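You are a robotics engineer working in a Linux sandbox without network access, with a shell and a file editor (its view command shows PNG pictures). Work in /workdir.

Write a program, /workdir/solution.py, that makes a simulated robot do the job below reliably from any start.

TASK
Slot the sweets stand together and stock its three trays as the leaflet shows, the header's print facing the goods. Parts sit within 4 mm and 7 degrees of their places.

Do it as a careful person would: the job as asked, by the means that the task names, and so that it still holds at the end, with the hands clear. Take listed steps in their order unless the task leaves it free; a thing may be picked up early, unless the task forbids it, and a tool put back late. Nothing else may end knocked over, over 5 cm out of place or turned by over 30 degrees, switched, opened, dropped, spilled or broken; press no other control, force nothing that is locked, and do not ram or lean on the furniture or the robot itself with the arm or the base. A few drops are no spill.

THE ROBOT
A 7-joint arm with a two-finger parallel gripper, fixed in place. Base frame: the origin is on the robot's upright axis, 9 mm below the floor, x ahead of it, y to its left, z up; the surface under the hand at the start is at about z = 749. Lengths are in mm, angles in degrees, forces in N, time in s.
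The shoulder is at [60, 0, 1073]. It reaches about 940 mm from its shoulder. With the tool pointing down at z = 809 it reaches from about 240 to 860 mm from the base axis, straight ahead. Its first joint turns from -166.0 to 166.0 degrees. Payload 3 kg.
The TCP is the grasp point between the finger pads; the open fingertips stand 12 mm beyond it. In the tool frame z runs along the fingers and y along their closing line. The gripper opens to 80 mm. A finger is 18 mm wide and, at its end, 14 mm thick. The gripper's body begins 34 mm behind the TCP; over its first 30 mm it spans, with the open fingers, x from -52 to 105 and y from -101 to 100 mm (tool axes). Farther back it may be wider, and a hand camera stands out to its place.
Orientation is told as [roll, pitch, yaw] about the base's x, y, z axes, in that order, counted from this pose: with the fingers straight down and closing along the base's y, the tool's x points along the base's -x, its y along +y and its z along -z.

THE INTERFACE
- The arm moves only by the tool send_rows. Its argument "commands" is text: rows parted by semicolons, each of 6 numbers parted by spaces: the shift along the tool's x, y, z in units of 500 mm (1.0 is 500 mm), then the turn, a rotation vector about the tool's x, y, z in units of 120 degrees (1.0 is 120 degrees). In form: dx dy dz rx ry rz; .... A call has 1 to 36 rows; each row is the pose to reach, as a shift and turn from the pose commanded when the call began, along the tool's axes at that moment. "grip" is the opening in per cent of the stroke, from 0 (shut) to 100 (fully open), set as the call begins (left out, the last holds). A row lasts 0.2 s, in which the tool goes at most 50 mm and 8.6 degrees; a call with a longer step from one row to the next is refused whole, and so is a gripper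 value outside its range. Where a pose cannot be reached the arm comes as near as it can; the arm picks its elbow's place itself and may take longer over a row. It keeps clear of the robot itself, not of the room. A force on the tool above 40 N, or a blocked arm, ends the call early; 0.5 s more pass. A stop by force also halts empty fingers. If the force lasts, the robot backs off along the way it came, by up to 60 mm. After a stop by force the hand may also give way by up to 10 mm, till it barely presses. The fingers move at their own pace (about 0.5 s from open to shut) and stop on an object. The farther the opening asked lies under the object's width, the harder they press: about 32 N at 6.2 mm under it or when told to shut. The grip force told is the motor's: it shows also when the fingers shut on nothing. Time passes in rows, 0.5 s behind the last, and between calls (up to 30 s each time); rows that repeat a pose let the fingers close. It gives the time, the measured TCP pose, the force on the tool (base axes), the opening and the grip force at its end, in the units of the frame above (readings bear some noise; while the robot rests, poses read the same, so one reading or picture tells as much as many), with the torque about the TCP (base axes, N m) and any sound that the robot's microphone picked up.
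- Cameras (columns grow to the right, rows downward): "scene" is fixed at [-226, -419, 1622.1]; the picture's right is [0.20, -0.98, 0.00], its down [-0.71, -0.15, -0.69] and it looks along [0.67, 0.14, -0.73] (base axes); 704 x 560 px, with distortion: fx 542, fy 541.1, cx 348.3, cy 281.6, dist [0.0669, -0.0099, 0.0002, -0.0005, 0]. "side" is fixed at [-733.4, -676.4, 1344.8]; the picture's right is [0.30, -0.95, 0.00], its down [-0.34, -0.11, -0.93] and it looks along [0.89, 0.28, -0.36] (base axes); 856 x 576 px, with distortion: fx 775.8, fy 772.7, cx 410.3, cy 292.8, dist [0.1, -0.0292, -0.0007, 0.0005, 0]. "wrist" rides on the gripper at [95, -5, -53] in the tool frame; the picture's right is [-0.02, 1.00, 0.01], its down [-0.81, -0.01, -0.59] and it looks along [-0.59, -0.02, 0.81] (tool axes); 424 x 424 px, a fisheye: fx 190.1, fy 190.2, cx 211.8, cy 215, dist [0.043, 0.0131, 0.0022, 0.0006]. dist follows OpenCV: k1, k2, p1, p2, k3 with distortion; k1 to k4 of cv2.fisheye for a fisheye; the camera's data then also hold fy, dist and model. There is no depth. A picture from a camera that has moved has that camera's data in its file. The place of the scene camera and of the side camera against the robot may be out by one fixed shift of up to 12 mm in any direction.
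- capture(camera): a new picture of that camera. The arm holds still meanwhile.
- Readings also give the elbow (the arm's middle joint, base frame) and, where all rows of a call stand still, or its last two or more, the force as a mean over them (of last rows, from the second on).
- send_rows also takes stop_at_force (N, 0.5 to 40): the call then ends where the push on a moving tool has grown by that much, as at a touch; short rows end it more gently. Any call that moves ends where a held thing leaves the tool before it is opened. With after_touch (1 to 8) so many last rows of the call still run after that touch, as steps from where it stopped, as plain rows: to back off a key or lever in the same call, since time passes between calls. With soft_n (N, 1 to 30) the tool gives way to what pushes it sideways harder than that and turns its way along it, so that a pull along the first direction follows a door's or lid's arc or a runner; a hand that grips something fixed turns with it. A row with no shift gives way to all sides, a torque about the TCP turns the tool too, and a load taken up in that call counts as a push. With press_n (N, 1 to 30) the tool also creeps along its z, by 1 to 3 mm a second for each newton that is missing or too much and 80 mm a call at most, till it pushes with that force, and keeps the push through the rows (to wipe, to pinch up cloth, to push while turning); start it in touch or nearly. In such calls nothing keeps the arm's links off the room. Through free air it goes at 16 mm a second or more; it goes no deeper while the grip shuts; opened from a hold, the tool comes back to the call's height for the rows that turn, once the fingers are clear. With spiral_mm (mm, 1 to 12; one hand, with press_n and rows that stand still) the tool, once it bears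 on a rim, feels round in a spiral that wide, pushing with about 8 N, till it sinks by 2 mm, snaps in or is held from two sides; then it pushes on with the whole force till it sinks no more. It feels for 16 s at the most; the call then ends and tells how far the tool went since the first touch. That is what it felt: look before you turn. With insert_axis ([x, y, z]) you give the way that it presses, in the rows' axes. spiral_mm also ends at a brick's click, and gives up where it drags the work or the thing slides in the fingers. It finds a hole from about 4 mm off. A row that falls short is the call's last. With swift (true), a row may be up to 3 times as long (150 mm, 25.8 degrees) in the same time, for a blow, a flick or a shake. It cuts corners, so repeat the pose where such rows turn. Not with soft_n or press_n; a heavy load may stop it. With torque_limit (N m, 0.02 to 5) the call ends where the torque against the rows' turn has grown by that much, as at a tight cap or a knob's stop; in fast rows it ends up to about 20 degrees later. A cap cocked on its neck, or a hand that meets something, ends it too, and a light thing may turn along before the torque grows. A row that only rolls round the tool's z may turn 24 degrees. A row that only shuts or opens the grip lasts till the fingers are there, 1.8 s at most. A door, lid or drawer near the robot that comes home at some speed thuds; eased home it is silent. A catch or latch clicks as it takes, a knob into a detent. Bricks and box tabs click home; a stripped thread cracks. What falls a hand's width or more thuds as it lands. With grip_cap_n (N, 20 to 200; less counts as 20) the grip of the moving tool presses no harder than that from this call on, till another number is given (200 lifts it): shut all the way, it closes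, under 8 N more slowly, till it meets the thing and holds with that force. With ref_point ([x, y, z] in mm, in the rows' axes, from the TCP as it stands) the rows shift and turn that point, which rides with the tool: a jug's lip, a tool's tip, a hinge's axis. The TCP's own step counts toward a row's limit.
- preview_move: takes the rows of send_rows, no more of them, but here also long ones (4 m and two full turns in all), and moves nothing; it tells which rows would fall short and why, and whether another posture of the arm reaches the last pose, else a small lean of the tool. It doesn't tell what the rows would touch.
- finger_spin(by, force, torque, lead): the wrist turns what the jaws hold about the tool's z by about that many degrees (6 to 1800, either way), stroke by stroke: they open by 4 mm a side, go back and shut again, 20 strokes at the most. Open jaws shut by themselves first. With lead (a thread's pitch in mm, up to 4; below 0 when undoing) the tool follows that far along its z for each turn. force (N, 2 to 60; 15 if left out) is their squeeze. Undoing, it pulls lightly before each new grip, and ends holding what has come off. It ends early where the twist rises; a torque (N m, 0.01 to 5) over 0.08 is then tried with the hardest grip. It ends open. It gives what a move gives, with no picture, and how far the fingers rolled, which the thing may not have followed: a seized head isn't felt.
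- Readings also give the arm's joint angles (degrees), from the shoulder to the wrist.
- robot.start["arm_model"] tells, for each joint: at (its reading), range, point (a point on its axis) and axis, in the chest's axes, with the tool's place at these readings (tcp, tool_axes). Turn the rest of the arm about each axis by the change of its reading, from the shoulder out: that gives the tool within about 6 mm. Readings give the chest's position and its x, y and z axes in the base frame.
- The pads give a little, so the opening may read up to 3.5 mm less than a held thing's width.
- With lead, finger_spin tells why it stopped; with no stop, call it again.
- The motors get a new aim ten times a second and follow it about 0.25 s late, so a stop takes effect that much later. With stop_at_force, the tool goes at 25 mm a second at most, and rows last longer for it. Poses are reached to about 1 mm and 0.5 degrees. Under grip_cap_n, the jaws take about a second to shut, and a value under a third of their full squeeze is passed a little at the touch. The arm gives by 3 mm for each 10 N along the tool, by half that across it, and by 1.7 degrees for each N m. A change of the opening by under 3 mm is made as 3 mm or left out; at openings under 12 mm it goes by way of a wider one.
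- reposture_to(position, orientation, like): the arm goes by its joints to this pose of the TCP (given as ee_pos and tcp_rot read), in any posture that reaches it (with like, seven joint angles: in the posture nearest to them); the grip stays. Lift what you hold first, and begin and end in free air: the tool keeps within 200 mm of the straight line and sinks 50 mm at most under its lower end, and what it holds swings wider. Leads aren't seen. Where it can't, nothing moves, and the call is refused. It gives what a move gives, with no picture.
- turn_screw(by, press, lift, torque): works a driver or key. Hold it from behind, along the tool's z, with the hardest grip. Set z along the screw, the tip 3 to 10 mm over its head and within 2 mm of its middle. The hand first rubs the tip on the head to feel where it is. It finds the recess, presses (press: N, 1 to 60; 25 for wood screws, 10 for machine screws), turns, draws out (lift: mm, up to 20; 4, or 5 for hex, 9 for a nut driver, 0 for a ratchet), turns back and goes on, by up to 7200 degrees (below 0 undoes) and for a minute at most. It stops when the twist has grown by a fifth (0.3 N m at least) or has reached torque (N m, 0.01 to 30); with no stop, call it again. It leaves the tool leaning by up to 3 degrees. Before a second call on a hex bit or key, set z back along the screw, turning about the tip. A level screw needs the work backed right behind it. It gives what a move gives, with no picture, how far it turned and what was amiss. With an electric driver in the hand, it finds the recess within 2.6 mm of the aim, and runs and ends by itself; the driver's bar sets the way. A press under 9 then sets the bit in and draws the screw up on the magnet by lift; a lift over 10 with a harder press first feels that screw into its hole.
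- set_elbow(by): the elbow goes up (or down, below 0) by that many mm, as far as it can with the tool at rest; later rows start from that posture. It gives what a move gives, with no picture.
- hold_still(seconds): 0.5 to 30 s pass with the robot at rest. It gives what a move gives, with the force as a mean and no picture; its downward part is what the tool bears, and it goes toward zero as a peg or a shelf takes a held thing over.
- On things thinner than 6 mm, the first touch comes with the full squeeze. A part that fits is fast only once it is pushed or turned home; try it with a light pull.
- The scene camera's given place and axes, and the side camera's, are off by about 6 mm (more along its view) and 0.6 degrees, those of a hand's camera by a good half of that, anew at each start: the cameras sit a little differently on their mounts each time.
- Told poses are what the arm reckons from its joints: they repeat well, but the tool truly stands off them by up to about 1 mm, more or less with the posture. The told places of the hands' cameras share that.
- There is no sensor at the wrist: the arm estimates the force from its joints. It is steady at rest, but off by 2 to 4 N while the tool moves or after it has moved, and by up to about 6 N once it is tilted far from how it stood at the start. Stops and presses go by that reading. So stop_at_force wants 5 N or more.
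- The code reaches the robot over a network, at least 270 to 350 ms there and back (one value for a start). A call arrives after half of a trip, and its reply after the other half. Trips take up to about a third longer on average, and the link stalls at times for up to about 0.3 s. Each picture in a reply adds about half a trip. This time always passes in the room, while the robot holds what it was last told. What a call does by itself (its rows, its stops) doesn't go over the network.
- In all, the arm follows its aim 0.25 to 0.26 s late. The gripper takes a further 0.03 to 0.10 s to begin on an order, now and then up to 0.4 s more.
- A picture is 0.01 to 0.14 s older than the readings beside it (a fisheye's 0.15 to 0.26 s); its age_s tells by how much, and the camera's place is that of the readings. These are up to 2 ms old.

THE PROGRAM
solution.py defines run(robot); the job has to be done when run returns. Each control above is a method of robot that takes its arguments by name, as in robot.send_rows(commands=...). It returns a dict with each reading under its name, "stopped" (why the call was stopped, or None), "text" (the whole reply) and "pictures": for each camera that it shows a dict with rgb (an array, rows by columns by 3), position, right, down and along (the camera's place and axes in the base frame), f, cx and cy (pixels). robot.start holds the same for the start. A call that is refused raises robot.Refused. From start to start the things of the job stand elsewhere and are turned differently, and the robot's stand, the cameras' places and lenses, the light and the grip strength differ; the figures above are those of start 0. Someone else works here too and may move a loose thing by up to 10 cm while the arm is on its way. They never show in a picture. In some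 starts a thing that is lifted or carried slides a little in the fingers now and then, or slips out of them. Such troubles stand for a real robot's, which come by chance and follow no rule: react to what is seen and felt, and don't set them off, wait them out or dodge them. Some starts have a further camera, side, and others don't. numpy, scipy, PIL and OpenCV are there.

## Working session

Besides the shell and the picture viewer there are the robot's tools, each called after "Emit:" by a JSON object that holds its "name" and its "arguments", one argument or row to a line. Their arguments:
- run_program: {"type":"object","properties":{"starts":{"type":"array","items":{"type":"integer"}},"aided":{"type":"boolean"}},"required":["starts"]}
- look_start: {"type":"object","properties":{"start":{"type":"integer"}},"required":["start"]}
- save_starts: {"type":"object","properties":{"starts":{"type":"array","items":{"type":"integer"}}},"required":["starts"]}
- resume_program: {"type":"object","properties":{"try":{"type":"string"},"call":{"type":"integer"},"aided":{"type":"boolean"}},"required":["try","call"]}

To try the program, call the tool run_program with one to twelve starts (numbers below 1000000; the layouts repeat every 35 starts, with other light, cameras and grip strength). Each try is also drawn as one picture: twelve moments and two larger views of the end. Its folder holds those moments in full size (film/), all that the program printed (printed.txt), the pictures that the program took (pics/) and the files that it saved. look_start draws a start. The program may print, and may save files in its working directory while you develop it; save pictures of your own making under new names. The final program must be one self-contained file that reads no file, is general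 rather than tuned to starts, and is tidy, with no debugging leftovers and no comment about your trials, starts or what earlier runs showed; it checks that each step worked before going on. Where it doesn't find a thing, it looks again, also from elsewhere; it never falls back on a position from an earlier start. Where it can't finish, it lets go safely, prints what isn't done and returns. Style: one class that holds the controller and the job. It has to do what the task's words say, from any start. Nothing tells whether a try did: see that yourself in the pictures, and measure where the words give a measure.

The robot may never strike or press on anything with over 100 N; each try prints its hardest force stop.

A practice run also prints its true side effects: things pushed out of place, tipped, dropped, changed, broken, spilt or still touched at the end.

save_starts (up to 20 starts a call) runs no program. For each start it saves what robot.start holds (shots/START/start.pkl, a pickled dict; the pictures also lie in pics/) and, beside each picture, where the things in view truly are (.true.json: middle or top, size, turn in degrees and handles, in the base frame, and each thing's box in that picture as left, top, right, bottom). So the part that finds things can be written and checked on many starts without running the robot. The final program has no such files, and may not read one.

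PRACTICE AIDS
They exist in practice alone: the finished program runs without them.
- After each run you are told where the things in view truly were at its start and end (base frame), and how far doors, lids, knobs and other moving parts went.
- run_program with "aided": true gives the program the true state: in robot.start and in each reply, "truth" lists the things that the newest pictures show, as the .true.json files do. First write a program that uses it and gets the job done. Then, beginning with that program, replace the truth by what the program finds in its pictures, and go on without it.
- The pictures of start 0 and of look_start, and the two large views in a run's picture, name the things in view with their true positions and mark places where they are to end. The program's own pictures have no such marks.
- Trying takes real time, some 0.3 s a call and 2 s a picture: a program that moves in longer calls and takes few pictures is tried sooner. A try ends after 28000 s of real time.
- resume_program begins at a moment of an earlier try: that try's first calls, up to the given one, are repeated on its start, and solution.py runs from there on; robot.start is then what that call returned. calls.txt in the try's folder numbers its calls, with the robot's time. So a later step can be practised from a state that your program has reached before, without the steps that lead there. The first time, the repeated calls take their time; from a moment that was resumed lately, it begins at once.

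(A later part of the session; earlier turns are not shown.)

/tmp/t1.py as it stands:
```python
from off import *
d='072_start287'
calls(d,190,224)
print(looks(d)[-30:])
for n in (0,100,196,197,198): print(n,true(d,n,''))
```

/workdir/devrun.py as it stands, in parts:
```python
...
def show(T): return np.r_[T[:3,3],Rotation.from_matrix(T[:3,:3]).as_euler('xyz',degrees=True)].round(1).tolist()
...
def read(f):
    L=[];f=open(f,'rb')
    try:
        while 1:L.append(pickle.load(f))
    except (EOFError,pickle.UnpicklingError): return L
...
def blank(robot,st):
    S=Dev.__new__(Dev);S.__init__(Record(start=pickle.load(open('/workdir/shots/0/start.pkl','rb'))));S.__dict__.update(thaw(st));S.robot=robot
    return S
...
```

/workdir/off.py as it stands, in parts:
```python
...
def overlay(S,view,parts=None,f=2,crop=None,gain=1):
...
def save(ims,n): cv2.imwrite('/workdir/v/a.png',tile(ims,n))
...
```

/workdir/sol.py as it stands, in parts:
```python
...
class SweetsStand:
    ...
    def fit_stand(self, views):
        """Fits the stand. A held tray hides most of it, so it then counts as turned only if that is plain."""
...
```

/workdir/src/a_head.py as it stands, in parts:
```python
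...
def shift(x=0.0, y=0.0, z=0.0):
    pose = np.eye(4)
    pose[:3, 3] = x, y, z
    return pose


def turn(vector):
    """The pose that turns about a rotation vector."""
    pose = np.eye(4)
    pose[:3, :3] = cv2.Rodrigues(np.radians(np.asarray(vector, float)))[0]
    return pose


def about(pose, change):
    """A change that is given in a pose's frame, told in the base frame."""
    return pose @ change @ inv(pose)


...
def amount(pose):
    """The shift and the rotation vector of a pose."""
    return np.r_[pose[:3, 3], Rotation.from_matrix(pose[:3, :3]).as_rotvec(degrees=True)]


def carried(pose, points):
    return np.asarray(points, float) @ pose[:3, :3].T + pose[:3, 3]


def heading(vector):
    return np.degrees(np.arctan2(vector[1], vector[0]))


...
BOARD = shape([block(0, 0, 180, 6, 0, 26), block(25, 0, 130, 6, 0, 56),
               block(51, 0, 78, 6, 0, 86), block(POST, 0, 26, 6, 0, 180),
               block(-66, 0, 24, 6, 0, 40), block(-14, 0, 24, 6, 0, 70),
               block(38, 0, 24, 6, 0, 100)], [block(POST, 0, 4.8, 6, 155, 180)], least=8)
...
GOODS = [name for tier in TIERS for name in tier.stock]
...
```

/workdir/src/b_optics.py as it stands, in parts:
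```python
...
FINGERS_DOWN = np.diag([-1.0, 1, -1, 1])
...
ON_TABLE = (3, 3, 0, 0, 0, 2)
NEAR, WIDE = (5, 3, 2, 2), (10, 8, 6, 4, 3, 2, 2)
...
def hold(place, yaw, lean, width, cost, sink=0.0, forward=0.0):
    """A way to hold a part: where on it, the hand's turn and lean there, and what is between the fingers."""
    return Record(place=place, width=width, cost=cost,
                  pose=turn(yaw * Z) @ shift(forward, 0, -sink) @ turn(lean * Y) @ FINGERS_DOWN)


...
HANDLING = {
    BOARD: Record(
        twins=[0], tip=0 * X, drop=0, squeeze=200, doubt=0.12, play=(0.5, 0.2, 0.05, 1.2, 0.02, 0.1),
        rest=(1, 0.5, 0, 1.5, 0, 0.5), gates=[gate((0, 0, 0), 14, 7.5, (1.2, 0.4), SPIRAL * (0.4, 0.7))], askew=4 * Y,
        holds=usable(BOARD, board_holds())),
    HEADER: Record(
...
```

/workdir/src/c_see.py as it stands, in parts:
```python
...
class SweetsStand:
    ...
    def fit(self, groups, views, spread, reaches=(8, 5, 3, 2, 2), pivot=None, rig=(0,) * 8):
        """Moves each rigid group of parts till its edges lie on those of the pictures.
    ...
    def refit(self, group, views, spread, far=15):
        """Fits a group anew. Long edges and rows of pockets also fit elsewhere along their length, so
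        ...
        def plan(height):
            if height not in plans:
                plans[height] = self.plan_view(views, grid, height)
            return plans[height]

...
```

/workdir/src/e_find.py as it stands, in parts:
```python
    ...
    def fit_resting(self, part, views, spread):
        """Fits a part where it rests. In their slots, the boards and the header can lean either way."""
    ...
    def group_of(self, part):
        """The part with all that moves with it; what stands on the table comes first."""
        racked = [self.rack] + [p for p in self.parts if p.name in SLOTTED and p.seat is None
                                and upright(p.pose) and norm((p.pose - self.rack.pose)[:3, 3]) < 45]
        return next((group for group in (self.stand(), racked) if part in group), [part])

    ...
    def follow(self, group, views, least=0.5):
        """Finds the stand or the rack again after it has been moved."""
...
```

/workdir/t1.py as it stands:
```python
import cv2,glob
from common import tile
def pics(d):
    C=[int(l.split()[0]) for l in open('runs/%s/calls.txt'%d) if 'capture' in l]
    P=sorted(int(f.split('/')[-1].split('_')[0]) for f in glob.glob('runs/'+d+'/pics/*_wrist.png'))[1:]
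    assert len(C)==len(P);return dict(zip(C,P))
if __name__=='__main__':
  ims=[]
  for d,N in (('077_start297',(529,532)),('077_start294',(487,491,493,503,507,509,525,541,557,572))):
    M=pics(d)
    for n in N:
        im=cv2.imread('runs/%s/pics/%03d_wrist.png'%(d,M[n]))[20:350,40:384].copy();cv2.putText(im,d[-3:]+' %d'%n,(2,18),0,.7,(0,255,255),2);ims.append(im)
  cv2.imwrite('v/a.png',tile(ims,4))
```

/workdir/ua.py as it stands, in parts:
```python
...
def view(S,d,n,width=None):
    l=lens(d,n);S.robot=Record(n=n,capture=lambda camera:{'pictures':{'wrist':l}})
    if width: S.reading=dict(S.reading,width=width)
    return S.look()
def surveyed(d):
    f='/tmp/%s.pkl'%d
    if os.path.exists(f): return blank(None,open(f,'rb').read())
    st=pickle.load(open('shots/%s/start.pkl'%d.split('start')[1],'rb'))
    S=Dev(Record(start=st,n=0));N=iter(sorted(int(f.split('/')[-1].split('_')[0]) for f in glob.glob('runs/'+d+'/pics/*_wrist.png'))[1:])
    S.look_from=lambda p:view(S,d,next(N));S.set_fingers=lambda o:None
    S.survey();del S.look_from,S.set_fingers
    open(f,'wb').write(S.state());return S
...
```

```bash
cd /workdir && cat src/c_see.py
```

```text
class Setback(Exception):
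    """A step that did not work out."""


class SweetsStand:
    """The controller and the job."""

    def __init__(self, robot):
        self.robot = robot
        self.reading = robot.start
        self.tool = told_pose(robot.start)
        self.mount = inv(self.tool) @ camera_pose(robot.start["pictures"]["wrist"])
        self.shoulder = np.add(robot.start["chest position"], robot.start["arm_model"]["point"][1])
        self.table = 742.0
        self.scale = 0.96
        self.mount_error = {name: np.eye(4) for name in robot.start["pictures"]}
        scene = robot.start["pictures"]["scene"]
        eye, along = np.array(scene["position"]), np.array(scene["along"])
        self.middle = eye + along * (self.table - eye[2]) / along[2]
        self.parts = []
        self.base = self.rack = self.leaflet = self.stock = self.area = None
        self.rack_home = np.eye(4)
        self.steps, self.moved_aside, self.thwarted = [], [], []
        self.passed_over = 0
        self.ceiling = GOODS_HEIGHT
        self.held = self.grip = self.task = None

    # ---------------------------------------------------------------------------------- seeing

    def note_tool(self, pose):
        if self.held:
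            self.held.pose = pose @ inv(self.tool) @ self.held.pose
        self.tool = pose

    def sized(self, pose):
        """The map from the drawing's sizes in a part's frame to the base frame."""
        return pose @ np.diag([self.scale] * 3 + [1])

    def centre(self, part):
        return carried(self.sized(part.pose), part.shape.size * Z / 2)

    def offset(self, x=0.0, y=0.0, z=0.0):
        """A shift by lengths of the drawing."""
        return shift(*self.scale * np.array([x, y, z]))

    def scaled(self, pose):
        """A pose whose shift is given in lengths of the drawing."""
        return shift(*(self.scale - 1) * pose[:3, 3]) @ pose

    def look(self, camera="wrist"):
        """A new picture, with its camera's pose and the pixels that show the room."""
        lens = self.robot.capture(camera=camera)["pictures"][camera]
        rgb = np.asarray(lens["rgb"], np.float32)
        told = camera_pose(lens)
        if camera == "wrist":
            self.note_tool(told @ inv(self.mount))
        rows, columns = np.indices(rgb.shape[:2])
        ring = np.hypot(columns - lens["cx"], rows - lens["cy"]).astype(int)
        light = np.bincount(ring.ravel(), rgb.mean(2).ravel()) / np.bincount(ring.ravel()).clip(1)
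        clear = np.pad((ring < np.flatnonzero(light > 15).max() - 4)[3:-3, 3:-3], 3)
        return Record(camera=camera, lens=lens, told=told, rgb=cv2.GaussianBlur(rgb, (0, 0), 0.6),
                      clear=clear.astype(np.uint8), tool=self.tool, opening=self.reading["width"])

    def eye(self, view):
        return view.told @ self.mount_error[view.camera]

    def pixels(self, view, points):
        return project(view.lens, carried(inv(self.eye(view)), points))

    def in_sight(self, view, points, parts):
        """Which of the points the picture shows, past the hand and the given parts."""
        eye = self.eye(view)[:3, 3]
        pixels = self.pixels(view, points).round().astype(int)
        columns, rows = pixels.clip(0, np.array(view.clear.shape[::-1]) - 1).T
        seen = view.clear[rows, columns] > 0
        bodies = [(view.tool, hand_boxes(view.opening)[:10] + [[-2], [2]])]
        for pose, boxes in bodies + [(self.sized(part.pose), part.shape.boxes) for part in parts]:
            back = inv(pose)
            local, origin = carried(back, points[seen]), carried(back, eye)
            hidden = blocked([(boxes[:, 0].min(0), boxes[:, 1].max(0))], local, origin)
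            hidden[hidden] = blocked(boxes, local[hidden], origin)
            seen[seen] = ~hidden
        return seen

    def edges(self, view, part, others):
        """The points on a part's edges that a picture shows, and the edges' directions."""
        points, ways, size = part.shape.points, part.shape.ways, part.shape.size
        pose = self.sized(part.pose)
        if part.shape.round:
            eye = carried(inv(pose), self.eye(view)[:3, 3])
            spread = np.degrees(np.arccos(min(1, size[0] / 2 / norm(eye[:2]))))
            line = np.linspace([size[0] / 2, 0, 2], [size[0] / 2, 0, size[2] - 2], 36)
            sides = [carried(turn(Z * (heading(eye) + a)), line) for a in (spread, -spread)]
            points, ways = np.vstack([points] + sides), np.vstack([ways, np.tile(Z, (72, 1))])
        points = carried(pose, points)
        seen = self.in_sight(view, points, others)
        return points[seen], ways[seen] @ part.pose[:3, :3].T

    def match(self, view, points, ways, reach):
        """For points on edges: how far off the picture's nearest edge is, in pixels, how much
        that counts, and how the pixel moves across the edge when the point moves."""
        pixels = self.pixels(view, points)
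        slopes = np.stack([self.pixels(view, points + 0.01 * e) - pixels for e in np.eye(3)], -1) * 100
        along = np.einsum("nij,nj->ni", slopes, ways)
        length = norm(along, axis=1) + 1e-9
        along /= length[:, None]
        across = along[:, ::-1] * [1, -1]
        steps = np.arange(-reach - 1, reach + 1.1, 0.5)
        line = pixels[:, None] + steps[:, None] * across[:, None]
        profile = sum(sample(view.rgb, line + k * along[:, None], cv2.INTER_CUBIC) for k in (-1, 0, 1)) / 3
        contrast = norm(profile[:, 2:] - profile[:, :-2], axis=2)
        contrast *= np.sqrt(100 / (profile.mean((1, 2)) + 15))[:, None]
        before, at, after, steps = contrast[:, :-2], contrast[:, 1:-1], contrast[:, 2:], steps[2:-2]
        merit = (at >= before) * (at > after) * np.sqrt((at - 2).clip(0)) * np.exp(-(steps / reach) ** 2)
        best = np.arange(len(points)), merit.argmax(1)
        before, at, after = before[best], at[best], after[best]
        miss = steps[best[1]] + (0.25 * (after - before) / (2 * at - before - after).clip(1e-6)).clip(-1, 1)
        share = length.clip(0, 1)
        a, b = cKDTree(pixels).query_pairs(3, output_type="ndarray").T
        gap = abs(((pixels[a] - pixels[b]) * across[a]).sum(1))
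        crowded = (gap > 0.4) & (gap < 2.5) & (abs((across[a] * across[b]).sum(1)) > 0.7)
        share[np.r_[a[crowded], b[crowded]]] *= 0.15
        return Record(miss=miss, share=share, sure=((at - 3) / 5).clip(0, 1) * (merit[best] > 0),
                      slope=np.einsum("ni,nij->nj", across, slopes))

    def fit(self, groups, views, spread, reaches=(8, 5, 3, 2, 2), pivot=None, rig=(0,) * 8):
        """Moves each rigid group of parts till its edges lie on those of the pictures.

        spread tells how far a group may be off along and about the axes of the pivot, which is its
        first part unless given. rig tells the same of the camera's mount, then of the kit's size
        and of the table's height. Gives for each group the share of its edges that was found."""
        moved = [part for group in groups for part in group]
        scene = moved + [part for part in self.parts if part not in moved]
        spreads = np.r_[rig, np.tile(spread, len(groups))]
        gone = np.zeros(len(spreads))
        for reach in reaches:
            pivots = [levelled(group[0].pose) if pivot is None else pivot for group in groups]
            rows, matches, owners = [], [], []
            for view, (number, group) in itertools.product(views, enumerate(groups)):
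                points, ways = map(np.vstack, zip(*[self.edges(view, p, scene) for p in group]))
                if len(points) < 6:
                    continue
                found = self.match(view, points, ways, reach)
                row = np.zeros((len(points), len(spreads)))
                for first, sign, frame in ((0, -1, self.eye(view)), (8 + 6 * number, 1, pivots[number])):
                    lever = np.radians(np.cross(points - frame[:3, 3], found.slope))
                    row[:, first:first + 6] = sign * np.hstack([found.slope @ frame[:3, :3], lever @ frame[:3, :3]])
                row[:, 6] = (found.slope * (points - pivots[number][:3, 3])).sum(1)
                row[:, 7] = found.slope[:, 2]
                rows.append(row * spreads)
                matches.append([found.miss, found.share, found.sure])
                owners.append(np.full(len(points), number))
            if not rows:
                return np.zeros(len(groups))
            rows, (miss, share, sure) = np.vstack(rows), np.hstack(matches)
            left = miss
            for width in (0.6, 0.4, 0.25, 0.2):
                weighted = rows.T * share * sure / (1 + (left / (width * reach)) ** 2)
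                step = np.linalg.solve(weighted @ rows + np.eye(len(gone)), weighted @ miss - gone)
                left = miss - rows @ step
            gone += step
            step *= spreads
            self.mount_error[views[0].camera] = self.mount_error[views[0].camera] @ motion(step[:6])
            self.scale *= 1 + step[6]
            self.table += step[7]
            for group, frame, six in zip(groups, pivots, step[8:].reshape(-1, 6)):
                change = shift(z=step[7]) @ about(frame, motion(six))
                for part in group:
                    part.pose = change @ shift(*step[6] * (part.pose - frame)[:3, 3]) @ part.pose
        owners = np.concatenate(owners)
        hits = np.bincount(owners, share * sure * (abs(left) < 1), len(groups))
        return hits / (np.bincount(owners, share, len(groups)) + 3)

    def refit(self, group, views, spread, far=15):
        """Fits a group anew. Long edges and rows of pockets also fit elsewhere along their length, so
        shifts that way are tried too; the far ones only if the fit is doubtful."""
        poses, size = [part.pose for part in group], group[0].shape.size[:2]
        best = None
        for slip in sorted(range(-far, far + 1, 5), key=abs) if size.max() > 100 else (0,):
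            if best and best[0] > (0.8 if abs(slip) > 15 else 0.92):
                break
            set_poses(group, [shift(*slip * poses[0][:3, size.argmax()]) @ pose for pose in poses])
            quality = self.fit([group], views, spread, NEAR)[0] - 0.05 * bool(slip) - 0.06 * (abs(slip) > 15)
            if best is None or quality > best[0]:
                best = quality, [part.pose for part in group]
        set_poses(group, best[1])
        return best[0]

    def plan_view(self, views, grid, height):
        """The pictures laid on a level plane: their tints, their weights and the edges' directions."""
        points = grid + Z * (self.table + height * self.scale)
        coarse = points[::3, ::3]
        screens = [part for part in self.parts if part.shape in (LEAFLET, HEADER)]
        tints, weights, edges = [], [], 0
        for view in views:
            rgb = sample(view.rgb, self.pixels(view, points))
            seen = self.in_sight(view, coarse.reshape(-1, 3), screens).reshape(coarse.shape[:2])
            rays = self.eye(view)[:3, 3] - coarse
            weight = cv2.erode(seen.astype(np.uint8), None) * (
                view.lens["f"] ** 2 * rays[..., 2] / norm(rays, axis=2) ** 3).clip(0, 1) ** 1.5
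            weight = cv2.resize(weight.astype(np.float32), rgb.shape[1::-1])
            slope = cv2.Sobel(rgb, -1, 1, 0) + 1j * cv2.Sobel(rgb, -1, 0, 1)
            edges = edges + weight * (slope ** 2).sum(2) / ((abs(slope) ** 2).sum(2) + 35 * (rgb.mean(2) + 15))
            tints.append(tint(rgb))
            weights.append(weight)
        total = sum(weights) + 1e-4
        return Record(tints=np.array(tints), weights=np.array(weights) / total, edges=edges / total)

    def search(self, views, centre, radius, wanted, cell=3.0, count=4):
        """The likeliest poses on the table for each wanted thing, the best first, with a score.

        A wanted thing has edge points with their directions, level patches of known colour and the
        headings to be tried."""
        line = np.arange(-radius, radius, cell)
        grid = np.stack(np.meshgrid(centre[0] + line, centre[1] + line, [0]), -1)[:, :, 0]
        plans = {}

        def plan(height):
            if height not in plans:
                plans[height] = self.plan_view(views, grid, height)
            return plans[height]

        def gather(image, points, weights, yaw):
            cells = carried(turn(Z * yaw), points)[:, :2] * self.scale / cell
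            half = int(abs(cells).max()) + 2
            kernel = np.zeros((2 * half + 1,) * 2, np.float32)
            for corner in itertools.product((0, 1), repeat=2):
                near = np.floor(cells).astype(int) + corner
                np.add.at(kernel, tuple(near.T[::-1] + half), weights * (1 - abs(cells - near)).prod(1))
            return cv2.filter2D(image, -1, kernel, borderType=cv2.BORDER_CONSTANT)

        results = []
        for thing in wanted:
            heights = thing.points[:, 2].round()
            alike = [(plan(h).weights * likeness(plan(h).tints, colour)).sum(0)
                     for points, colour in thing.patches for h in [points[0, 2].round()]]
            best, best_yaw = np.zeros((2,) + grid.shape[:2], np.float32)
            for yaw in thing.yaws:
                ways = ((thing.ways @ [1, 1j, 0]) * np.exp(1j * np.radians(yaw + 90))) ** 2 / len(heights)
                score = sum(gather(half(plan(h).edges).astype(np.float32), thing.points[heights == h],
                                   half(ways[heights == h]), yaw)
                            for h in np.unique(heights) for half in (np.real, np.imag))
                for image, (points, _) in zip(alike, thing.patches):
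                    score *= gather(image, points, 1 / len(points), yaw)
                best_yaw[score > best] = yaw
                best = np.maximum(best, score)
            for part in self.parts:
                best[norm(grid[..., :2] - part.pose[:2, 3], axis=2) < 20 * (part.name in GOODS)] = 0
            found = []
            for _ in range(count):
                row, column = np.unravel_index(best.argmax(), best.shape)
                pose = shift(*grid[row, column] + Z * self.table) @ turn(Z * best_yaw[row, column])
                found.append((float(best[row, column]), pose))
                cv2.circle(best, (int(column), int(row)), int(22 / cell), 0, -1)
            results.append(found)
        return results

    def unknown_edges(self, views, place, radius=260, cell=1.7):
        """Points round a place at which most of the pictures show the same edge, though no known
        thing is there. A pixel counts only for the best point along its ray."""
        line = np.arange(-radius, radius, cell)
        grid = np.stack(np.meshgrid(place[0] + line, place[1] + line, [self.table]), -1)[:, :, 0]
        found = []
        for height in range(0, 250, 2):
            total = 0
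            for view in views:
                rgb = sample(view.rgb, self.pixels(view, grid + height * Z))
                slope = np.dstack([cv2.Sobel(rgb, -1, 1, 0), cv2.Sobel(rgb, -1, 0, 1)])
                total += slope / np.sqrt(cv2.dilate((slope ** 2).sum(2), None) + 25 * (rgb.mean(2) + 15))[..., None]
            votes = norm(total, axis=2) / len(views)
            found.append(np.dstack([grid + height * Z, votes])[votes > 0.55])
        points, votes = np.vstack(found)[:, :3], np.vstack(found)[:, 3]
        wins = 0
        for view in views:
            columns, rows = self.pixels(view, points).round().astype(int).clip(0, len(view.rgb) - 1).T
            best = np.zeros(view.clear.shape)
            np.maximum.at(best, (rows, columns), votes)
            wins += (votes > cv2.dilate(best, None)[rows, columns] - 0.03) & self.in_sight(view, points, [])
        points = points[(wins > len(views) / 2) & (points[:, 2] > self.table + 3)]
        for part in self.parts:
            points = points[depth_in(part.shape.boxes, carried(inv(self.sized(part.pose)), points)) < -5]
        return points[::len(points) // 20000 + 1]

    def lay_on(self, model, cloud):
        """Poses that lay the upper edges of a model on a cloud of points: for each side up, the
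        best few of many random ones, each improved by random steps."""
        random, cell, middle = np.random.default_rng(0), 3, model.size * Z / 2
        corner = cloud.min(0) - 30
        cells = ((cloud - corner) / cell).astype(int)
        empty = np.ones(cells.max(0) + 10, bool)
        empty[tuple(cells.T)] = False
        distance = distance_transform_edt(empty, cell)
        body = shape([block(0, 0, *model.size[:2], 0, model.size[2])]) if model.round else model

        def turns(guesses):
            return Rotation.from_euler("xyz", guesses[:, 3:], degrees=True).as_matrix()

        def nearness(guesses, points, reach):
            places = points @ turns(guesses).transpose(0, 2, 1) + guesses[:, None, :3]
            gaps = distance[tuple(((places - corner) / cell).astype(int).clip(0, cells.max(0) + 9).T)]
            return (1 / (1 + (gaps / reach) ** 2)).mean(0)

        for side in map(turn, [0 * X, 90 * X, 180 * X, -90 * X, 90 * Y, -90 * Y]):
            upper = body.points[depth_in(body.boxes, body.points + side[2, :3]) < -0.5]
            upper = upper[~blocked(body.boxes, upper, 1e4 * side[2, :3])]
            points = carried(side, random.choice(upper, 80) - middle) * self.scale
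            guesses = random.normal(size=(20000, 6)) * [0, 0, 0, 15, 15, 360]
            guesses[:, :3] = (random.choice(cloud, 20000)
                              - np.einsum("nij,nj->ni", turns(guesses), random.choice(points, 20000)))
            for count, reach in [(600, 10), (200, 5), (40, 3)]:
                guesses = guesses[np.argsort(-nearness(guesses, points, reach))[:count]]
                for _ in range(50):
                    moved = guesses + random.normal(size=guesses.shape) * random.uniform(0, reach, (count, 1))
                    better = nearness(moved, points, reach) > nearness(guesses, points, reach)
                    guesses[better] = moved[better]
            for _ in range(3):
                if len(guesses):
                    best = guesses[[nearness(guesses, points, 3).argmax()]]
                    guesses = guesses[norm((guesses - best)[:, :3], axis=1) > 15]
                    pose = shift(*best[0, :3])
                    pose[:3, :3] = turns(best)[0]
                    yield pose @ side @ self.offset(*-middle)

    def lay_on_colour(self, name, views, place, radius=260, cell=5):
        """The best fitting poses of a tube that has its plain upper end at that point round a place
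        at which the pictures show most of its colour, apart from the goods that are known."""
        line = np.arange(-radius, radius, cell)
        grid = place + np.stack(np.meshgrid(line, line, np.arange(15, 200, cell)), -1).reshape(len(line), -1, 3)
        total = 0
        for view in views:
            alike = likeness(tint(view.rgb), COLOURS[name])
            for part in self.parts:
                if part.name in GOODS:
                    pixels = self.pixels(view, carried(self.sized(part.pose), part.shape.points))
                    cv2.fillConvexPoly(alike, cv2.convexHull(pixels.astype(np.int32)), 0)
            total += sample(cv2.GaussianBlur(alike, (0, 0), 4), self.pixels(view, grid))
        spot = shift(*grid.reshape(-1, 3)[total.argmax()])
        tubes = [new_part(name, spot @ turn(tilt(up)) @ self.offset(z=-0.75 * TUBE.size[2])) for up in directions(0.5)]
        tubes.sort(key=lambda tube: -self.fit([[tube]], views, (8, 8, 8, 25, 25, 25), (8, 6, 5, 4, 3), spot)[0])
        return [tube.pose for tube in tubes[:10]]

    @staticmethod
    def outline(model, colour, level=0):
        """What to search for to find a thing by its top, when it stands so high over the table."""
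        top = (model.points[:, 2] > model.size[2] - 0.1) & (abs(model.ways[:, 2]) < 0.1)
        step = 180 if model.round else np.clip(600 / model.size[:2].max(), 2.5, 12)
        return Record(points=model.points[top] + level * Z, ways=model.ways[top],
                      patches=[(top_face(model) + level * Z, colour)], yaws=np.arange(0, 180, step))
```

```bash
cd /workdir && cat ua.py; cat off.py; cat stub_287.py; cat build.sh; nproc
```

```text
"""offline state of an unaided run: survey from its pictures, then parts put in their seats"""
from off import *
import json
def lens(d,n,cam='wrist'):
    l=json.load(open('runs/%s/pics/%03d_%s.json'%(d,n,cam)));l['rgb']=cv2.imread('runs/%s/pics/%03d_%s.png'%(d,n,cam))[...,::-1];return l
def view(S,d,n,width=None):
    l=lens(d,n);S.robot=Record(n=n,capture=lambda camera:{'pictures':{'wrist':l}})
    if width: S.reading=dict(S.reading,width=width)
    return S.look()
def surveyed(d):
    f='/tmp/%s.pkl'%d
    if os.path.exists(f): return blank(None,open(f,'rb').read())
    st=pickle.load(open('shots/%s/start.pkl'%d.split('start')[1],'rb'))
    S=Dev(Record(start=st,n=0));N=iter(sorted(int(f.split('/')[-1].split('_')[0]) for f in glob.glob('runs/'+d+'/pics/*_wrist.png'))[1:])
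    S.look_from=lambda p:view(S,d,next(N));S.set_fingers=lambda o:None
    S.survey();del S.look_from,S.set_fingers
    open(f,'wb').write(S.state());return S
def seat(S,k):
    for name,s in S.open_frame()[:k]:
        p=S.spare(name)[0];p.pose,p.seat=S.base.pose@s,s
from devrun import *
from common import tile,truth
def overlay(S,view,parts=None,f=2,crop=None,gain=1):
    im=cv2.resize(np.asarray(view.lens['rgb'])[...,::-1],None,fx=f,fy=f,interpolation=cv2.INTER_CUBIC)
    im=np.clip(im*float(gain),0,255).astype(np.uint8)
    for p in (S.parts if parts is None else parts):
        P,_=S.edges(view,p,S.parts)
        for x,y in np.round((S.pixels(view,P)+.5)*f-.5).astype(int): im[y,x]=(0,255,0) if p is not S.held else (255,255,0)
    if crop: im=im[crop[1]*f:crop[3]*f,crop[0]*f:crop[2]*f].copy()
    cv2.putText(im,str(view.n),(0,15),0,.6,(0,255,255),2)
    return im
def save(ims,n): cv2.imwrite('/workdir/v/a.png',tile(ims,n))
def looks(d):
    at(d,0);return [x[1] for x in CACHE[sorted(glob.glob('/workdir/runs/'+d+'*'))[0]][0] if x[0]=='look']
def peaks(S,v,part,a,b,w,th=6):
    """edge positions along a line a..b in the part's frame, averaged over +-w"""
    a,b=np.array(a,float),np.array(b,float);n=int(norm(b-a)*20);L=np.linspace(a,b,n);P=L[None]+np.linspace(-1,1,9)[:,None,None]*np.array(w)
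    p=sample(v.rgb,S.pixels(v,carried(S.sized(part.pose),P)),cv2.INTER_CUBIC).mean(0)
    from scipy.ndimage import gaussian_filter1d as G;from scipy.signal import find_peaks
    g=norm(G(p,3,axis=0,order=1),axis=1)*20;k=find_peaks(g,height=th*3,distance=14)[0];ax=abs(b-a).argmax()
    return L[k,ax].round(2).tolist()
def zoom(d,n,f=5,w=55):
    S,v=at(d,n);c=S.pixels(v,S.held.pose[None,:3,3])[0].astype(int).clip(w,424-w)
    return overlay(S,v,f=f,crop=(c[0]-w,c[1]-w,c[0]+w,c[1]+w),gain=1.2)
def why(S,p,pose,sel=lambda w:True,play=6):
    R=S.relief(1,p);how=HANDLING[p.shape]
    for w in how.holds:
        for a in list(how.twins)[:2]:
            if not sel(w): continue
            T=pose@turn(a*Z)@S.offset(*w.place)@w.pose;P=S.bulk(T,max(12.5,w.width*S.scale+play))
            c,r=(P[:,:2]+ROOM+.5).astype(int).T;o=R.heights[r,c]-P[:,2]+S.table+1;k=o.argmax()
            print('     ',a,show(w.pose@FINGERS_DOWN)[2:],'strain %.1f'%S.strain(T),S.stance(T).round()[[0,3,4,5]],'lift %.1f'%o[k],carried(inv(T),P[k]).round())
def track(d,names=('board','tray')):
    """changes of the true places during an aided run"""
    L=read(sorted(glob.glob('/workdir/runs/'+d+'*'))[0]+'/log.pkl');seen=set()
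    for n,(m,k,o) in enumerate(L):
        for t in o.get('truth') or []:
            key=(t['name'],tuple(t['centre']),t['yaw'],t['tilt'],tuple(t['foot_top_z']))
            if key not in seen and any(x in t['name'] for x in names):
                seen.add(key)
                if n>30: print(n,*key)
def log(d): at(d,0);return CACHE[sorted(glob.glob('/workdir/runs/'+d+'*'))[0]][1].L
def calls(d,a,b):
    for n,(m,k,o) in list(enumerate(log(d)))[a:b]:
        print(n,m[:4],{x:y for x,y in k.items() if x not in('commands','camera')},*([] if m=='capture' else [o['ee_pos'],o['tcp_rot'],o['ft_force'],o['width'],(o['stopped'] or '')[:30]]))
def true(d,n,name): return [(t['centre'],t['yaw'],t['tilt']) for t in log(d)[n][2].get('truth',[]) if name in t['name']]
def mark(d,n):
    at(d,0);return blank(Record(n=n),[x for x in CACHE[sorted(glob.glob('/workdir/runs/'+d+'*'))[0]][0] if x[0]=='mark' and x[1]>=n][0][2])
import sys; sys.path.insert(0,'/workdir')
from devrun import *
def run(robot):
    S=blank(Log(robot),open('/workdir/s287.pkl','rb').read())
    S.reading=dict(S.reading,**robot.start);S.store=open('states.pkl','wb');S.quiet=False
    sys.stdout=open('out.txt','w',buffering=1)
    S.held=None;S.note(S.robot.hold_still(seconds=0.5))
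    print([(p.name,p.seat is not None) for p in S.parts if p.name not in GOODS],S.reading['width'])
    S.parts=[p for p in S.parts if p.name!='header'];seat=S.steps[4][0][1]
    H=new_part('header',S.base.pose@seat,seat);S.parts.append(H)
    for p in S.spare('mint pack'):
        if norm(p.pose[:2,3]-[656,161])<10: p.pose=shift(635.7,-165.5,S.table)
    S.inspect()
    todo=[1];adv,fol=Dev.advance,Dev.follow
    def follow(s,*a):
        o=fol(s,*a);print('FOLLOW',o,s.robot.n,s.reading['ft_force']);return o
    def advance(s):
        if todo:
            todo.pop();plan=s.plan(H,H.pose);plan.seat=seat
            s.pick(plan);s.lift();print('LIFTED');s.insert(plan)
        if not s.open_frame(): raise End
        adv(s)
    Dev.advance,Dev.follow=advance,follow
    try: S.build()
    except End: print('DONE')
    except Exception: print('FAILED',traceback.format_exc()[-900:])
    S.mark('END')
cat src/*.py > sol.py
grep -v 'print("   ' sol.py > final.py
python3 -c "import sol,final"
2
```

```bash
cd /workdir && cat > t5.py <<'E'
from ua import *
from t1 import pics
import time
d='079_start307';M=pics(d);S=blank(None,open('s307a.pkl','rb').read());ims=[]
V=lambda n,w=24:view(S,d,M[n],w)
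B=S.held
for n in (109,112):
    v=V(n,5.7);g=B.pose=v.tool@S.grip;S.fit_stand([v])
    ims.append(overlay(S,v,parts=[],f=4,crop=(150,40,270,300),gain=1.3))
    frame = shift(*S.tool[:3, 3]) @ turn((heading(S.tool[:3, 1]) - 90) * Z)
    R=[];t=time.time()
    for x,sag,a in itertools.product((-20,-10,0,10,20),(-5,0,5,10,15,20),range(-24,25,4)):
        B.pose=about(frame,shift(x,0,-sag)@turn(a*Y))@g
        q=S.fit([[B]],[v],(4, 0.25, 4, 0.1, 4, 0.1),WIDE,frame)[0];r=amount(inv(frame)@B.pose@inv(g)@frame).round(1)[[0,2,4]]
        R.append((round(q,2),r.tolist(),(x,sag,a),B.pose))
    R.sort(key=lambda o:-o[0]);print(n,(time.time()-t)/len(R))
    for r in R[:14]: print('  ',r[:3])
    B.pose=R[0][3];ims.append(overlay(S,v,f=4,crop=(150,40,270,300),gain=1.3))
save(ims,4)
E
python3 t5.py; sed -n 100,116p runs/079_start307/calls.txt
```

```text
109 0.05448148372845772
   (np.float64(0.79), [16.0, -4.0, 5.2], (10, -5, 0))
   (np.float64(0.79), [16.1, -4.1, 5.3], (20, 5, 8))
   (np.float64(0.79), [16.1, -4.1, 5.5], (20, 10, 16))
   (np.float64(0.78), [16.1, -4.1, 5.3], (20, 10, 4))
   (np.float64(0.78), [16.1, -4.1, 5.4], (20, 10, 8))
   (np.float64(0.78), [16.1, -4.1, 5.4], (20, 10, 12))
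   (np.float64(0.77), [15.9, -4.1, 5.0], (10, 0, -8))
   (np.float64(0.77), [16.0, -4.1, 5.1], (10, 0, 0))
   (np.float64(0.77), [15.8, -4.3, 4.6], (20, 10, 0))
   (np.float64(0.76), [14.3, -1.7, 3.2], (10, -5, -8))
   (np.float64(0.76), [16.0, -4.1, 5.0], (10, 0, -4))
   (np.float64(0.75), [14.5, -1.9, 3.4], (10, -5, -4))
   (np.float64(0.75), [15.9, -4.1, 4.8], (10, 0, -12))
   (np.float64(0.72), [20.7, -16.3, 14.3], (20, 15, 12))
112 0.052775227717864207
   (np.float64(0.75), [15.1, -3.2, -0.4], (10, -5, -8))
   (np.float64(0.75), [15.1, -3.2, -0.4], (10, -5, -4))
   (np.float64(0.75), [15.1, -3.2, -0.4], (10, 0, -12))
   (np.float64(0.75), [15.1, -3.2, -0.4], (10, 0, -4))
   (np.float64(0.75), [15.1, -3.2, -0.4], (10, 0, 0))
   (np.float64(0.75), [15.2, -3.3, -0.3], (20, 5, 4))
   (np.float64(0.75), [15.2, -3.3, -0.3], (20, 5, 8))
   (np.float64(0.75), [15.2, -3.3, -0.3], (20, 10, 4))
   (np.float64(0.75), [15.2, -3.3, -0.3], (20, 10, 8))
   (np.float64(0.75), [15.2, -3.3, -0.3], (20, 10, 12))
   (np.float64(0.74), [15.1, -3.2, -0.4], (10, 0, -8))
   (np.float64(0.74), [15.2, -3.3, -0.3], (20, 10, 0))
   (np.float64(0.69), [18.3, -3.8, -3.1], (10, -5, -16))
   (np.float64(0.69), [18.4, -3.8, -3.1], (10, -5, -12))
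100 286.1 s send_rows
101 287.7 s set_elbow
102 288.9 s send_rows
103 289.2 s capture
104 297.3 s send_rows
105 299.3 s send_rows
106 301.5 s send_rows
107 306.2 s send_rows
108 308.3 s send_rows
109 308.6 s capture
110 310.6 s send_rows
111 312.5 s send_rows
112 312.8 s capture
113 317.4 s send_rows
114 319.4 s send_rows
115 321.5 s send_rows
116 323.7 s send_rows
```

View /workdir/v/a.png

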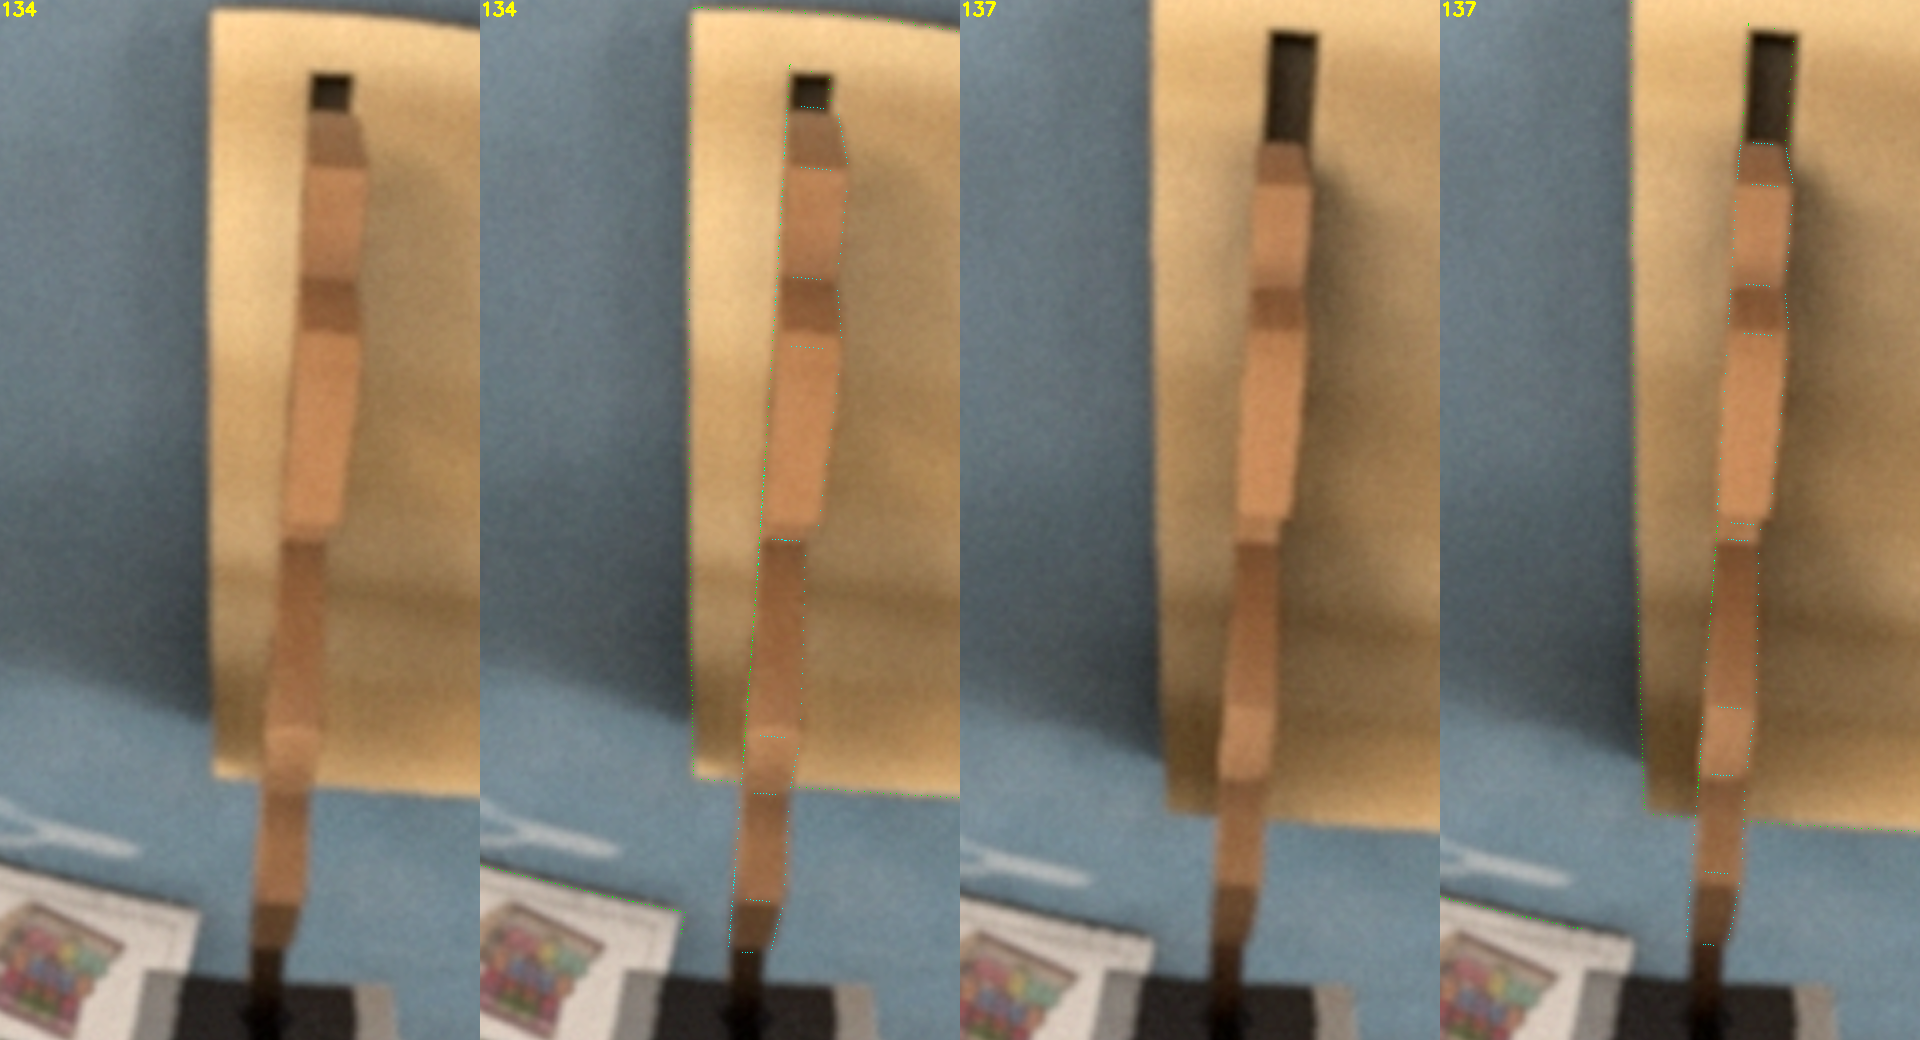

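```bash
cd /workdir && cat > t6.py <<'E'
from ua import *
from t1 import pics
d='079_start307';M=pics(d);S=surveyed(d);ims=[]
V=lambda n,w=24:view(S,d,M[n],w)
print(sorted(M)[:60])
S.parts=[p for p in S.parts if not(p.name in GOODS and norm((p.pose-S.base.pose)[:2,3])<260 and carried(inv(S.base.pose),p.pose[:3,3])[0]>0)]
G=S.group_of(S.rack);print([show(p.pose) for p in G]);vs=[V(n) for n in (52,55,58)];print(S.follow(G,vs))
for p in G: print(p.name,S.refit([p],vs,ON_TABLE if p is S.rack else HANDLING[p.shape].rest),show(p.pose))
B=G[3];v=V(103);print(S.fit_resting(B,[v],HANDLING[BOARD].rest),show(B.pose),'scale',S.scale)
print(show(inv(B.pose)@v.tool@FINGERS_DOWN))
seat=S.steps[0][0][1];plan=S.plan(B,S.base.pose@seat);print('hold',show(plan.hold@FINGERS_DOWN))
ims.append(overlay(S,v,f=3,gain=1.3))
save(ims,1)
E
python3 t6.py; ls runs/079_start307 runs/079_start307/film; cat runs/079_start307/printed.txt; sed -n 1,140p src/e_find.py
```

```text
[4, 7, 10, 13, 16, 19, 22, 25, 28, 31, 34, 37, 40, 44, 52, 55, 58, 62, 67, 74, 81, 84, 87, 90, 93, 97, 103, 109, 112, 124, 127, 131, 134, 137, 141, 145, 152, 155, 158, 162, 166, 173, 176, 179, 183, 185, 189, 196, 199, 202, 206, 208, 212]
[[274.0, 790.6, 747.1, 0.0, 0.0, 64.0], [287.7, 819.5, 751.8, 0.0, 0.0, -115.8], [274.7, 790.7, 751.8, 0.0, 0.0, 153.8], [260.3, 761.6, 751.8, 0.0, 0.0, 154.0]]
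True
rack 0.8718343359737479 [242.4, 771.5, 747.1, 0.0, 0.0, 52.9]
header 0.9673169110743245 [262.4, 798.1, 751.8, 0.0, -0.2, -127.2]
side board 0.8553772550301478 [243.2, 771.7, 751.8, 0.1, -0.0, 142.9]
side board 0.8253391675582598 [221.7, 746.5, 751.8, 0.2, -0.0, 142.9]
0.8671351315625091 [221.4, 746.4, 751.8, 0.1, 0.0, 142.8] scale 0.9274399625139664
[3.6, -0.9, 129.1, -0.4, -20.0, 0.2]
hold [18.5, 0.0, 77.9, 0.0, -20.0, 0.0]
runs/079_start307:
calls.txt
film
film.png
pics
printed.txt
solution.py

runs/079_start307/film:
00_0s.png
01_20s.png
02_59s.png
03_111s.png
04_135s.png
05_190s.png
06_227s.png
07_283s.png
08_334s.png
09_399s.png
10_507s.png
11_598s.png
Setback: the peanut tube slipped out
Setback: the side board does not sit right
Setback: the side board is stuck in the stand
Setback: the side board is stuck in the stand
Setback: the side board is stuck in the stand
Setback: the side board is stuck in the stand
Not done: side board, side board, white tray, black tray, brown tray, header, mint pack, mint pack, lemon pack, cherry pack, cherry pack, hazelnut tube, peanut tube, raisin tube, peanut tube, hazelnut tube, rose pack, pistachio pack, pistachio pack, rose pack

    # --------------------------------------------------------------------------------- finding

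    def sweep(self, radius=500, twist=0):
        """Pictures of the whole table, which lies round the middle of the scene camera's view."""
        bearing = heading(self.middle - self.shoulder)
        aside = 55 if self.stance(self.tool)[1] < bearing else -55
        height = self.table + 370 - self.shoulder[2]
        return [self.look_from(self.posed([radius, angle, height, 0, 0, twist]))
                for angle in np.linspace(*np.clip([bearing - aside, bearing + aside], -BEARING, BEARING), 6)]

    def survey(self):
        """Finds every thing of the job, with more pictures from elsewhere for those that are missed."""
        self.set_fingers(STROKE)
        views = self.sweep()
        self.parts = []
        sweeps = [(620, 60), (420, -60)]
        for what, find in [("base", self.find_base), ("leaflet", self.find_leaflet),
                           ("base's front", self.measure_base), ("rack", self.find_rack),
                           ("trays and goods", self.find_loose), ("order of the goods", self.read_leaflet)]:
            while not find(views):
                if not sweeps:
                    raise Setback(f"cannot make out the {what}")
                views += self.sweep(*sweeps.pop(0))
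        self.area = Delaunay([part.pose[:2, 3] for part in self.parts])
        self.list_steps()

    def find_base(self, views):
        found, = self.search(views, self.middle, 480, [self.outline(BASE, COLOURS["base"])], cell=6)
        self.base = new_part("base", found[0][1])
        self.base.seat = np.eye(4)
        return self.fit([[self.base]], views, (20, 20, 0, 0, 0, 5), WIDE, rig=RIG)[0] > 0.5

    def find_leaflet(self, views):
        """Finds the sheet by its lower edge. Its size is its own, and is kept in its pose."""
        scale, tries = self.scale, []
        for size in SHEET_SIZES / scale:
            width = SHEET_WIDTH * size
            ends = np.vstack([patch(10, side * (width / 2 + 25), 12, 14, 0) for side in (1, -1)])
            wanted = Record(points=np.linspace(-Y, Y, 200) * width / 2, ways=np.tile(Y, (200, 1)),
                            yaws=np.arange(0, 360, 2.5), patches=[
                                (patch(10, 0, 12, width - 30, 0), COLOURS["paper"]),
                                (patch(-14, 0, 12, width, 0), COLOURS["table"]), (ends, COLOURS["table"])])
            for _, pose in self.search(views, self.base.pose[:3, 3], 850, [wanted], cell=5, count=6)[0]:
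                self.scale = scale * size
                sheet = new_part("leaflet", pose @ turn(-SHEET_SLOPE * Y))
                quality, = self.fit([[sheet]], views, (15, 15, 15, 2, 4, 2), WIDE, rig=(0,) * 6 + (0.04, 0))
                sheet.pose[:3, :3] *= self.scale / scale
                self.scale = scale
                tries.append((quality, sheet))
        quality, self.leaflet = max(tries, key=lambda one: one[0])
        print("   sheet", round(quality, 2))
        if quality > 0.65:
            self.parts.append(self.leaflet)
        return quality > 0.65

    def measure_base(self, views):
        """Looks at the base from all sides, which calibrates the camera and shows the front's red strip."""
        views += [self.look_from(self.vantage(self.base.pose[:3, 3], *how)) for how in [
            (300, 180), (300, 90), (340, 0, 25), (340, 0, 0, -25), (340, 0, -25), (300, -90)]]
        quality, = self.fit([[self.base]], views, (20, 20, 0, 0, 0, 5), WIDE, rig=RIG)
        strip = np.linspace([-100.5, -100, 9], [-100.5, 100, 9], 20)
        front, back = [self.shows(views, self.base, carried(turn(a * Z), strip), "print") for a in (0, 180)]
        if back > front:
            self.base.pose = self.base.pose @ turn(180 * Z)
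        if quality > 0.6:
            self.parts.append(self.base)
        return quality > 0.6

    def colours(self, views, part, points):
        """The tints of those points of a part that the pictures show."""
        points = carried(self.sized(part.pose), points)
        return np.vstack([tint(sample(view.rgb, self.pixels(view, points[None]))[0])[
            self.in_sight(view, points, [part] + self.parts)] for view in views])

    def shows(self, views, part, points, colour):
        """How much the points of a part look like a colour, from 0 to 1."""
        alike = likeness(self.colours(views, part, points), COLOURS[colour])
        return alike.sum() / (len(alike) + 1)

    def nearest(self, views, pose, count=6):
        """The pictures that show a place best."""
        place = pose[None, :3, 3]
        return sorted(views, key=lambda view: (not self.in_sight(view, place, [])[0],
                                               norm(self.eye(view)[:3, 3] - place)))[:count]

    def find_rack(self, views):
        """Finds the header by its top edge and tries the ways in which the boards can stand beside it."""
        wanted = self.outline(HEADER, COLOURS["wood"], RACK_FLOOR)
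        wanted.patches = [(patch(0, 0, 2, 260, 85), COLOURS["wood"])]
        tries = []
        for _, pose in self.search(views, self.base.pose[:3, 3], 650, [wanted], count=6)[0]:
            near = self.nearest(views, pose)
            for side, way in itertools.product((0, 180), repeat=2):
                rack = pose @ turn(side * Z) @ self.offset(-RACK_PITCH)
                slots = [rack @ self.offset(x * RACK_PITCH, 0, RACK_FLOOR) for x in (1, 0, -1)]
                group = [new_part("rack", rack), new_part("header", slots[0])]
                group += [new_part("side board", slot @ turn((90 + way) * Z)) for slot in slots[1:]]
                tries.append((self.fit([group], near, (10, 15, 0, 0, 0, 3), (8, 5, 3, 2))[0], group, near))
        _, group, near = max(tries, key=lambda one: one[0])
        qualities = self.fit([[part] for part in group], near, (3, 3, 0, 0, 0, 0.5), (4, 3, 2, 2))
        if qualities.min() < 0.3:
            return False
        self.parts += group
        self.rack = group[0]
        self.faced(group[1], views)
        return True

    def print_side(self, views, header):
        """Above 0 if the print is on the header's front as it is posed, below 0 if on its back."""
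        face = carried(shift(-2.3, 0, 60) @ turn(90 * Y), patch(0, 0, 50, 220, 0))
        front, back = [self.shows(views, header, points, "print") - self.shows(views, header, points, "wood")
                       for points in (face, face * [-1, 1, 1])]
        print("   print", round(front, 2), round(back, 2))
        return front - back

    def faced(self, part, views):
        """The part; if it is the header, posed so that the print is on its front."""
        if part.shape is HEADER and self.print_side(views, part) < 0:
            part.pose = part.pose @ turn(180 * Z)
        return part

    def missing(self, names):
        return Counter(names) - Counter(part.name for part in self.parts)

    def find_loose(self, views, centre=None, radius=700):
        """Finds the trays and goods on the table that are not known: first those that stand, then
        those that lie. Tells whether all are known now."""
        for lying, least in [(False, 0.8), (True, 0.62)]:
            ways = [(name, np.eye(4), SHAPES[name]) for name in self.missing(LOOSE)]
            ways += [(name, *fall) for name in self.missing(GOODS) if lying for fall in falls(SHAPES[name])]
            wanted = [self.outline(body, COLOURS[name], -SHAPES[name].round * pose[2, 3]) for name, pose, body in ways]
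            tries = []
            for (name, pose, _), found in zip(
                    ways, self.search(views, self.middle if centre is None else centre, radius, wanted)):
                for score, spot in found:
                    if score > 0.1:
                        part = new_part(name, spot @ self.scaled(pose))
                        tries.append((score, self.settle(part, self.nearest(views, spot)), part))
            self.admit([(score * quality ** 2, part) for score, quality, part in tries if quality > least])
```

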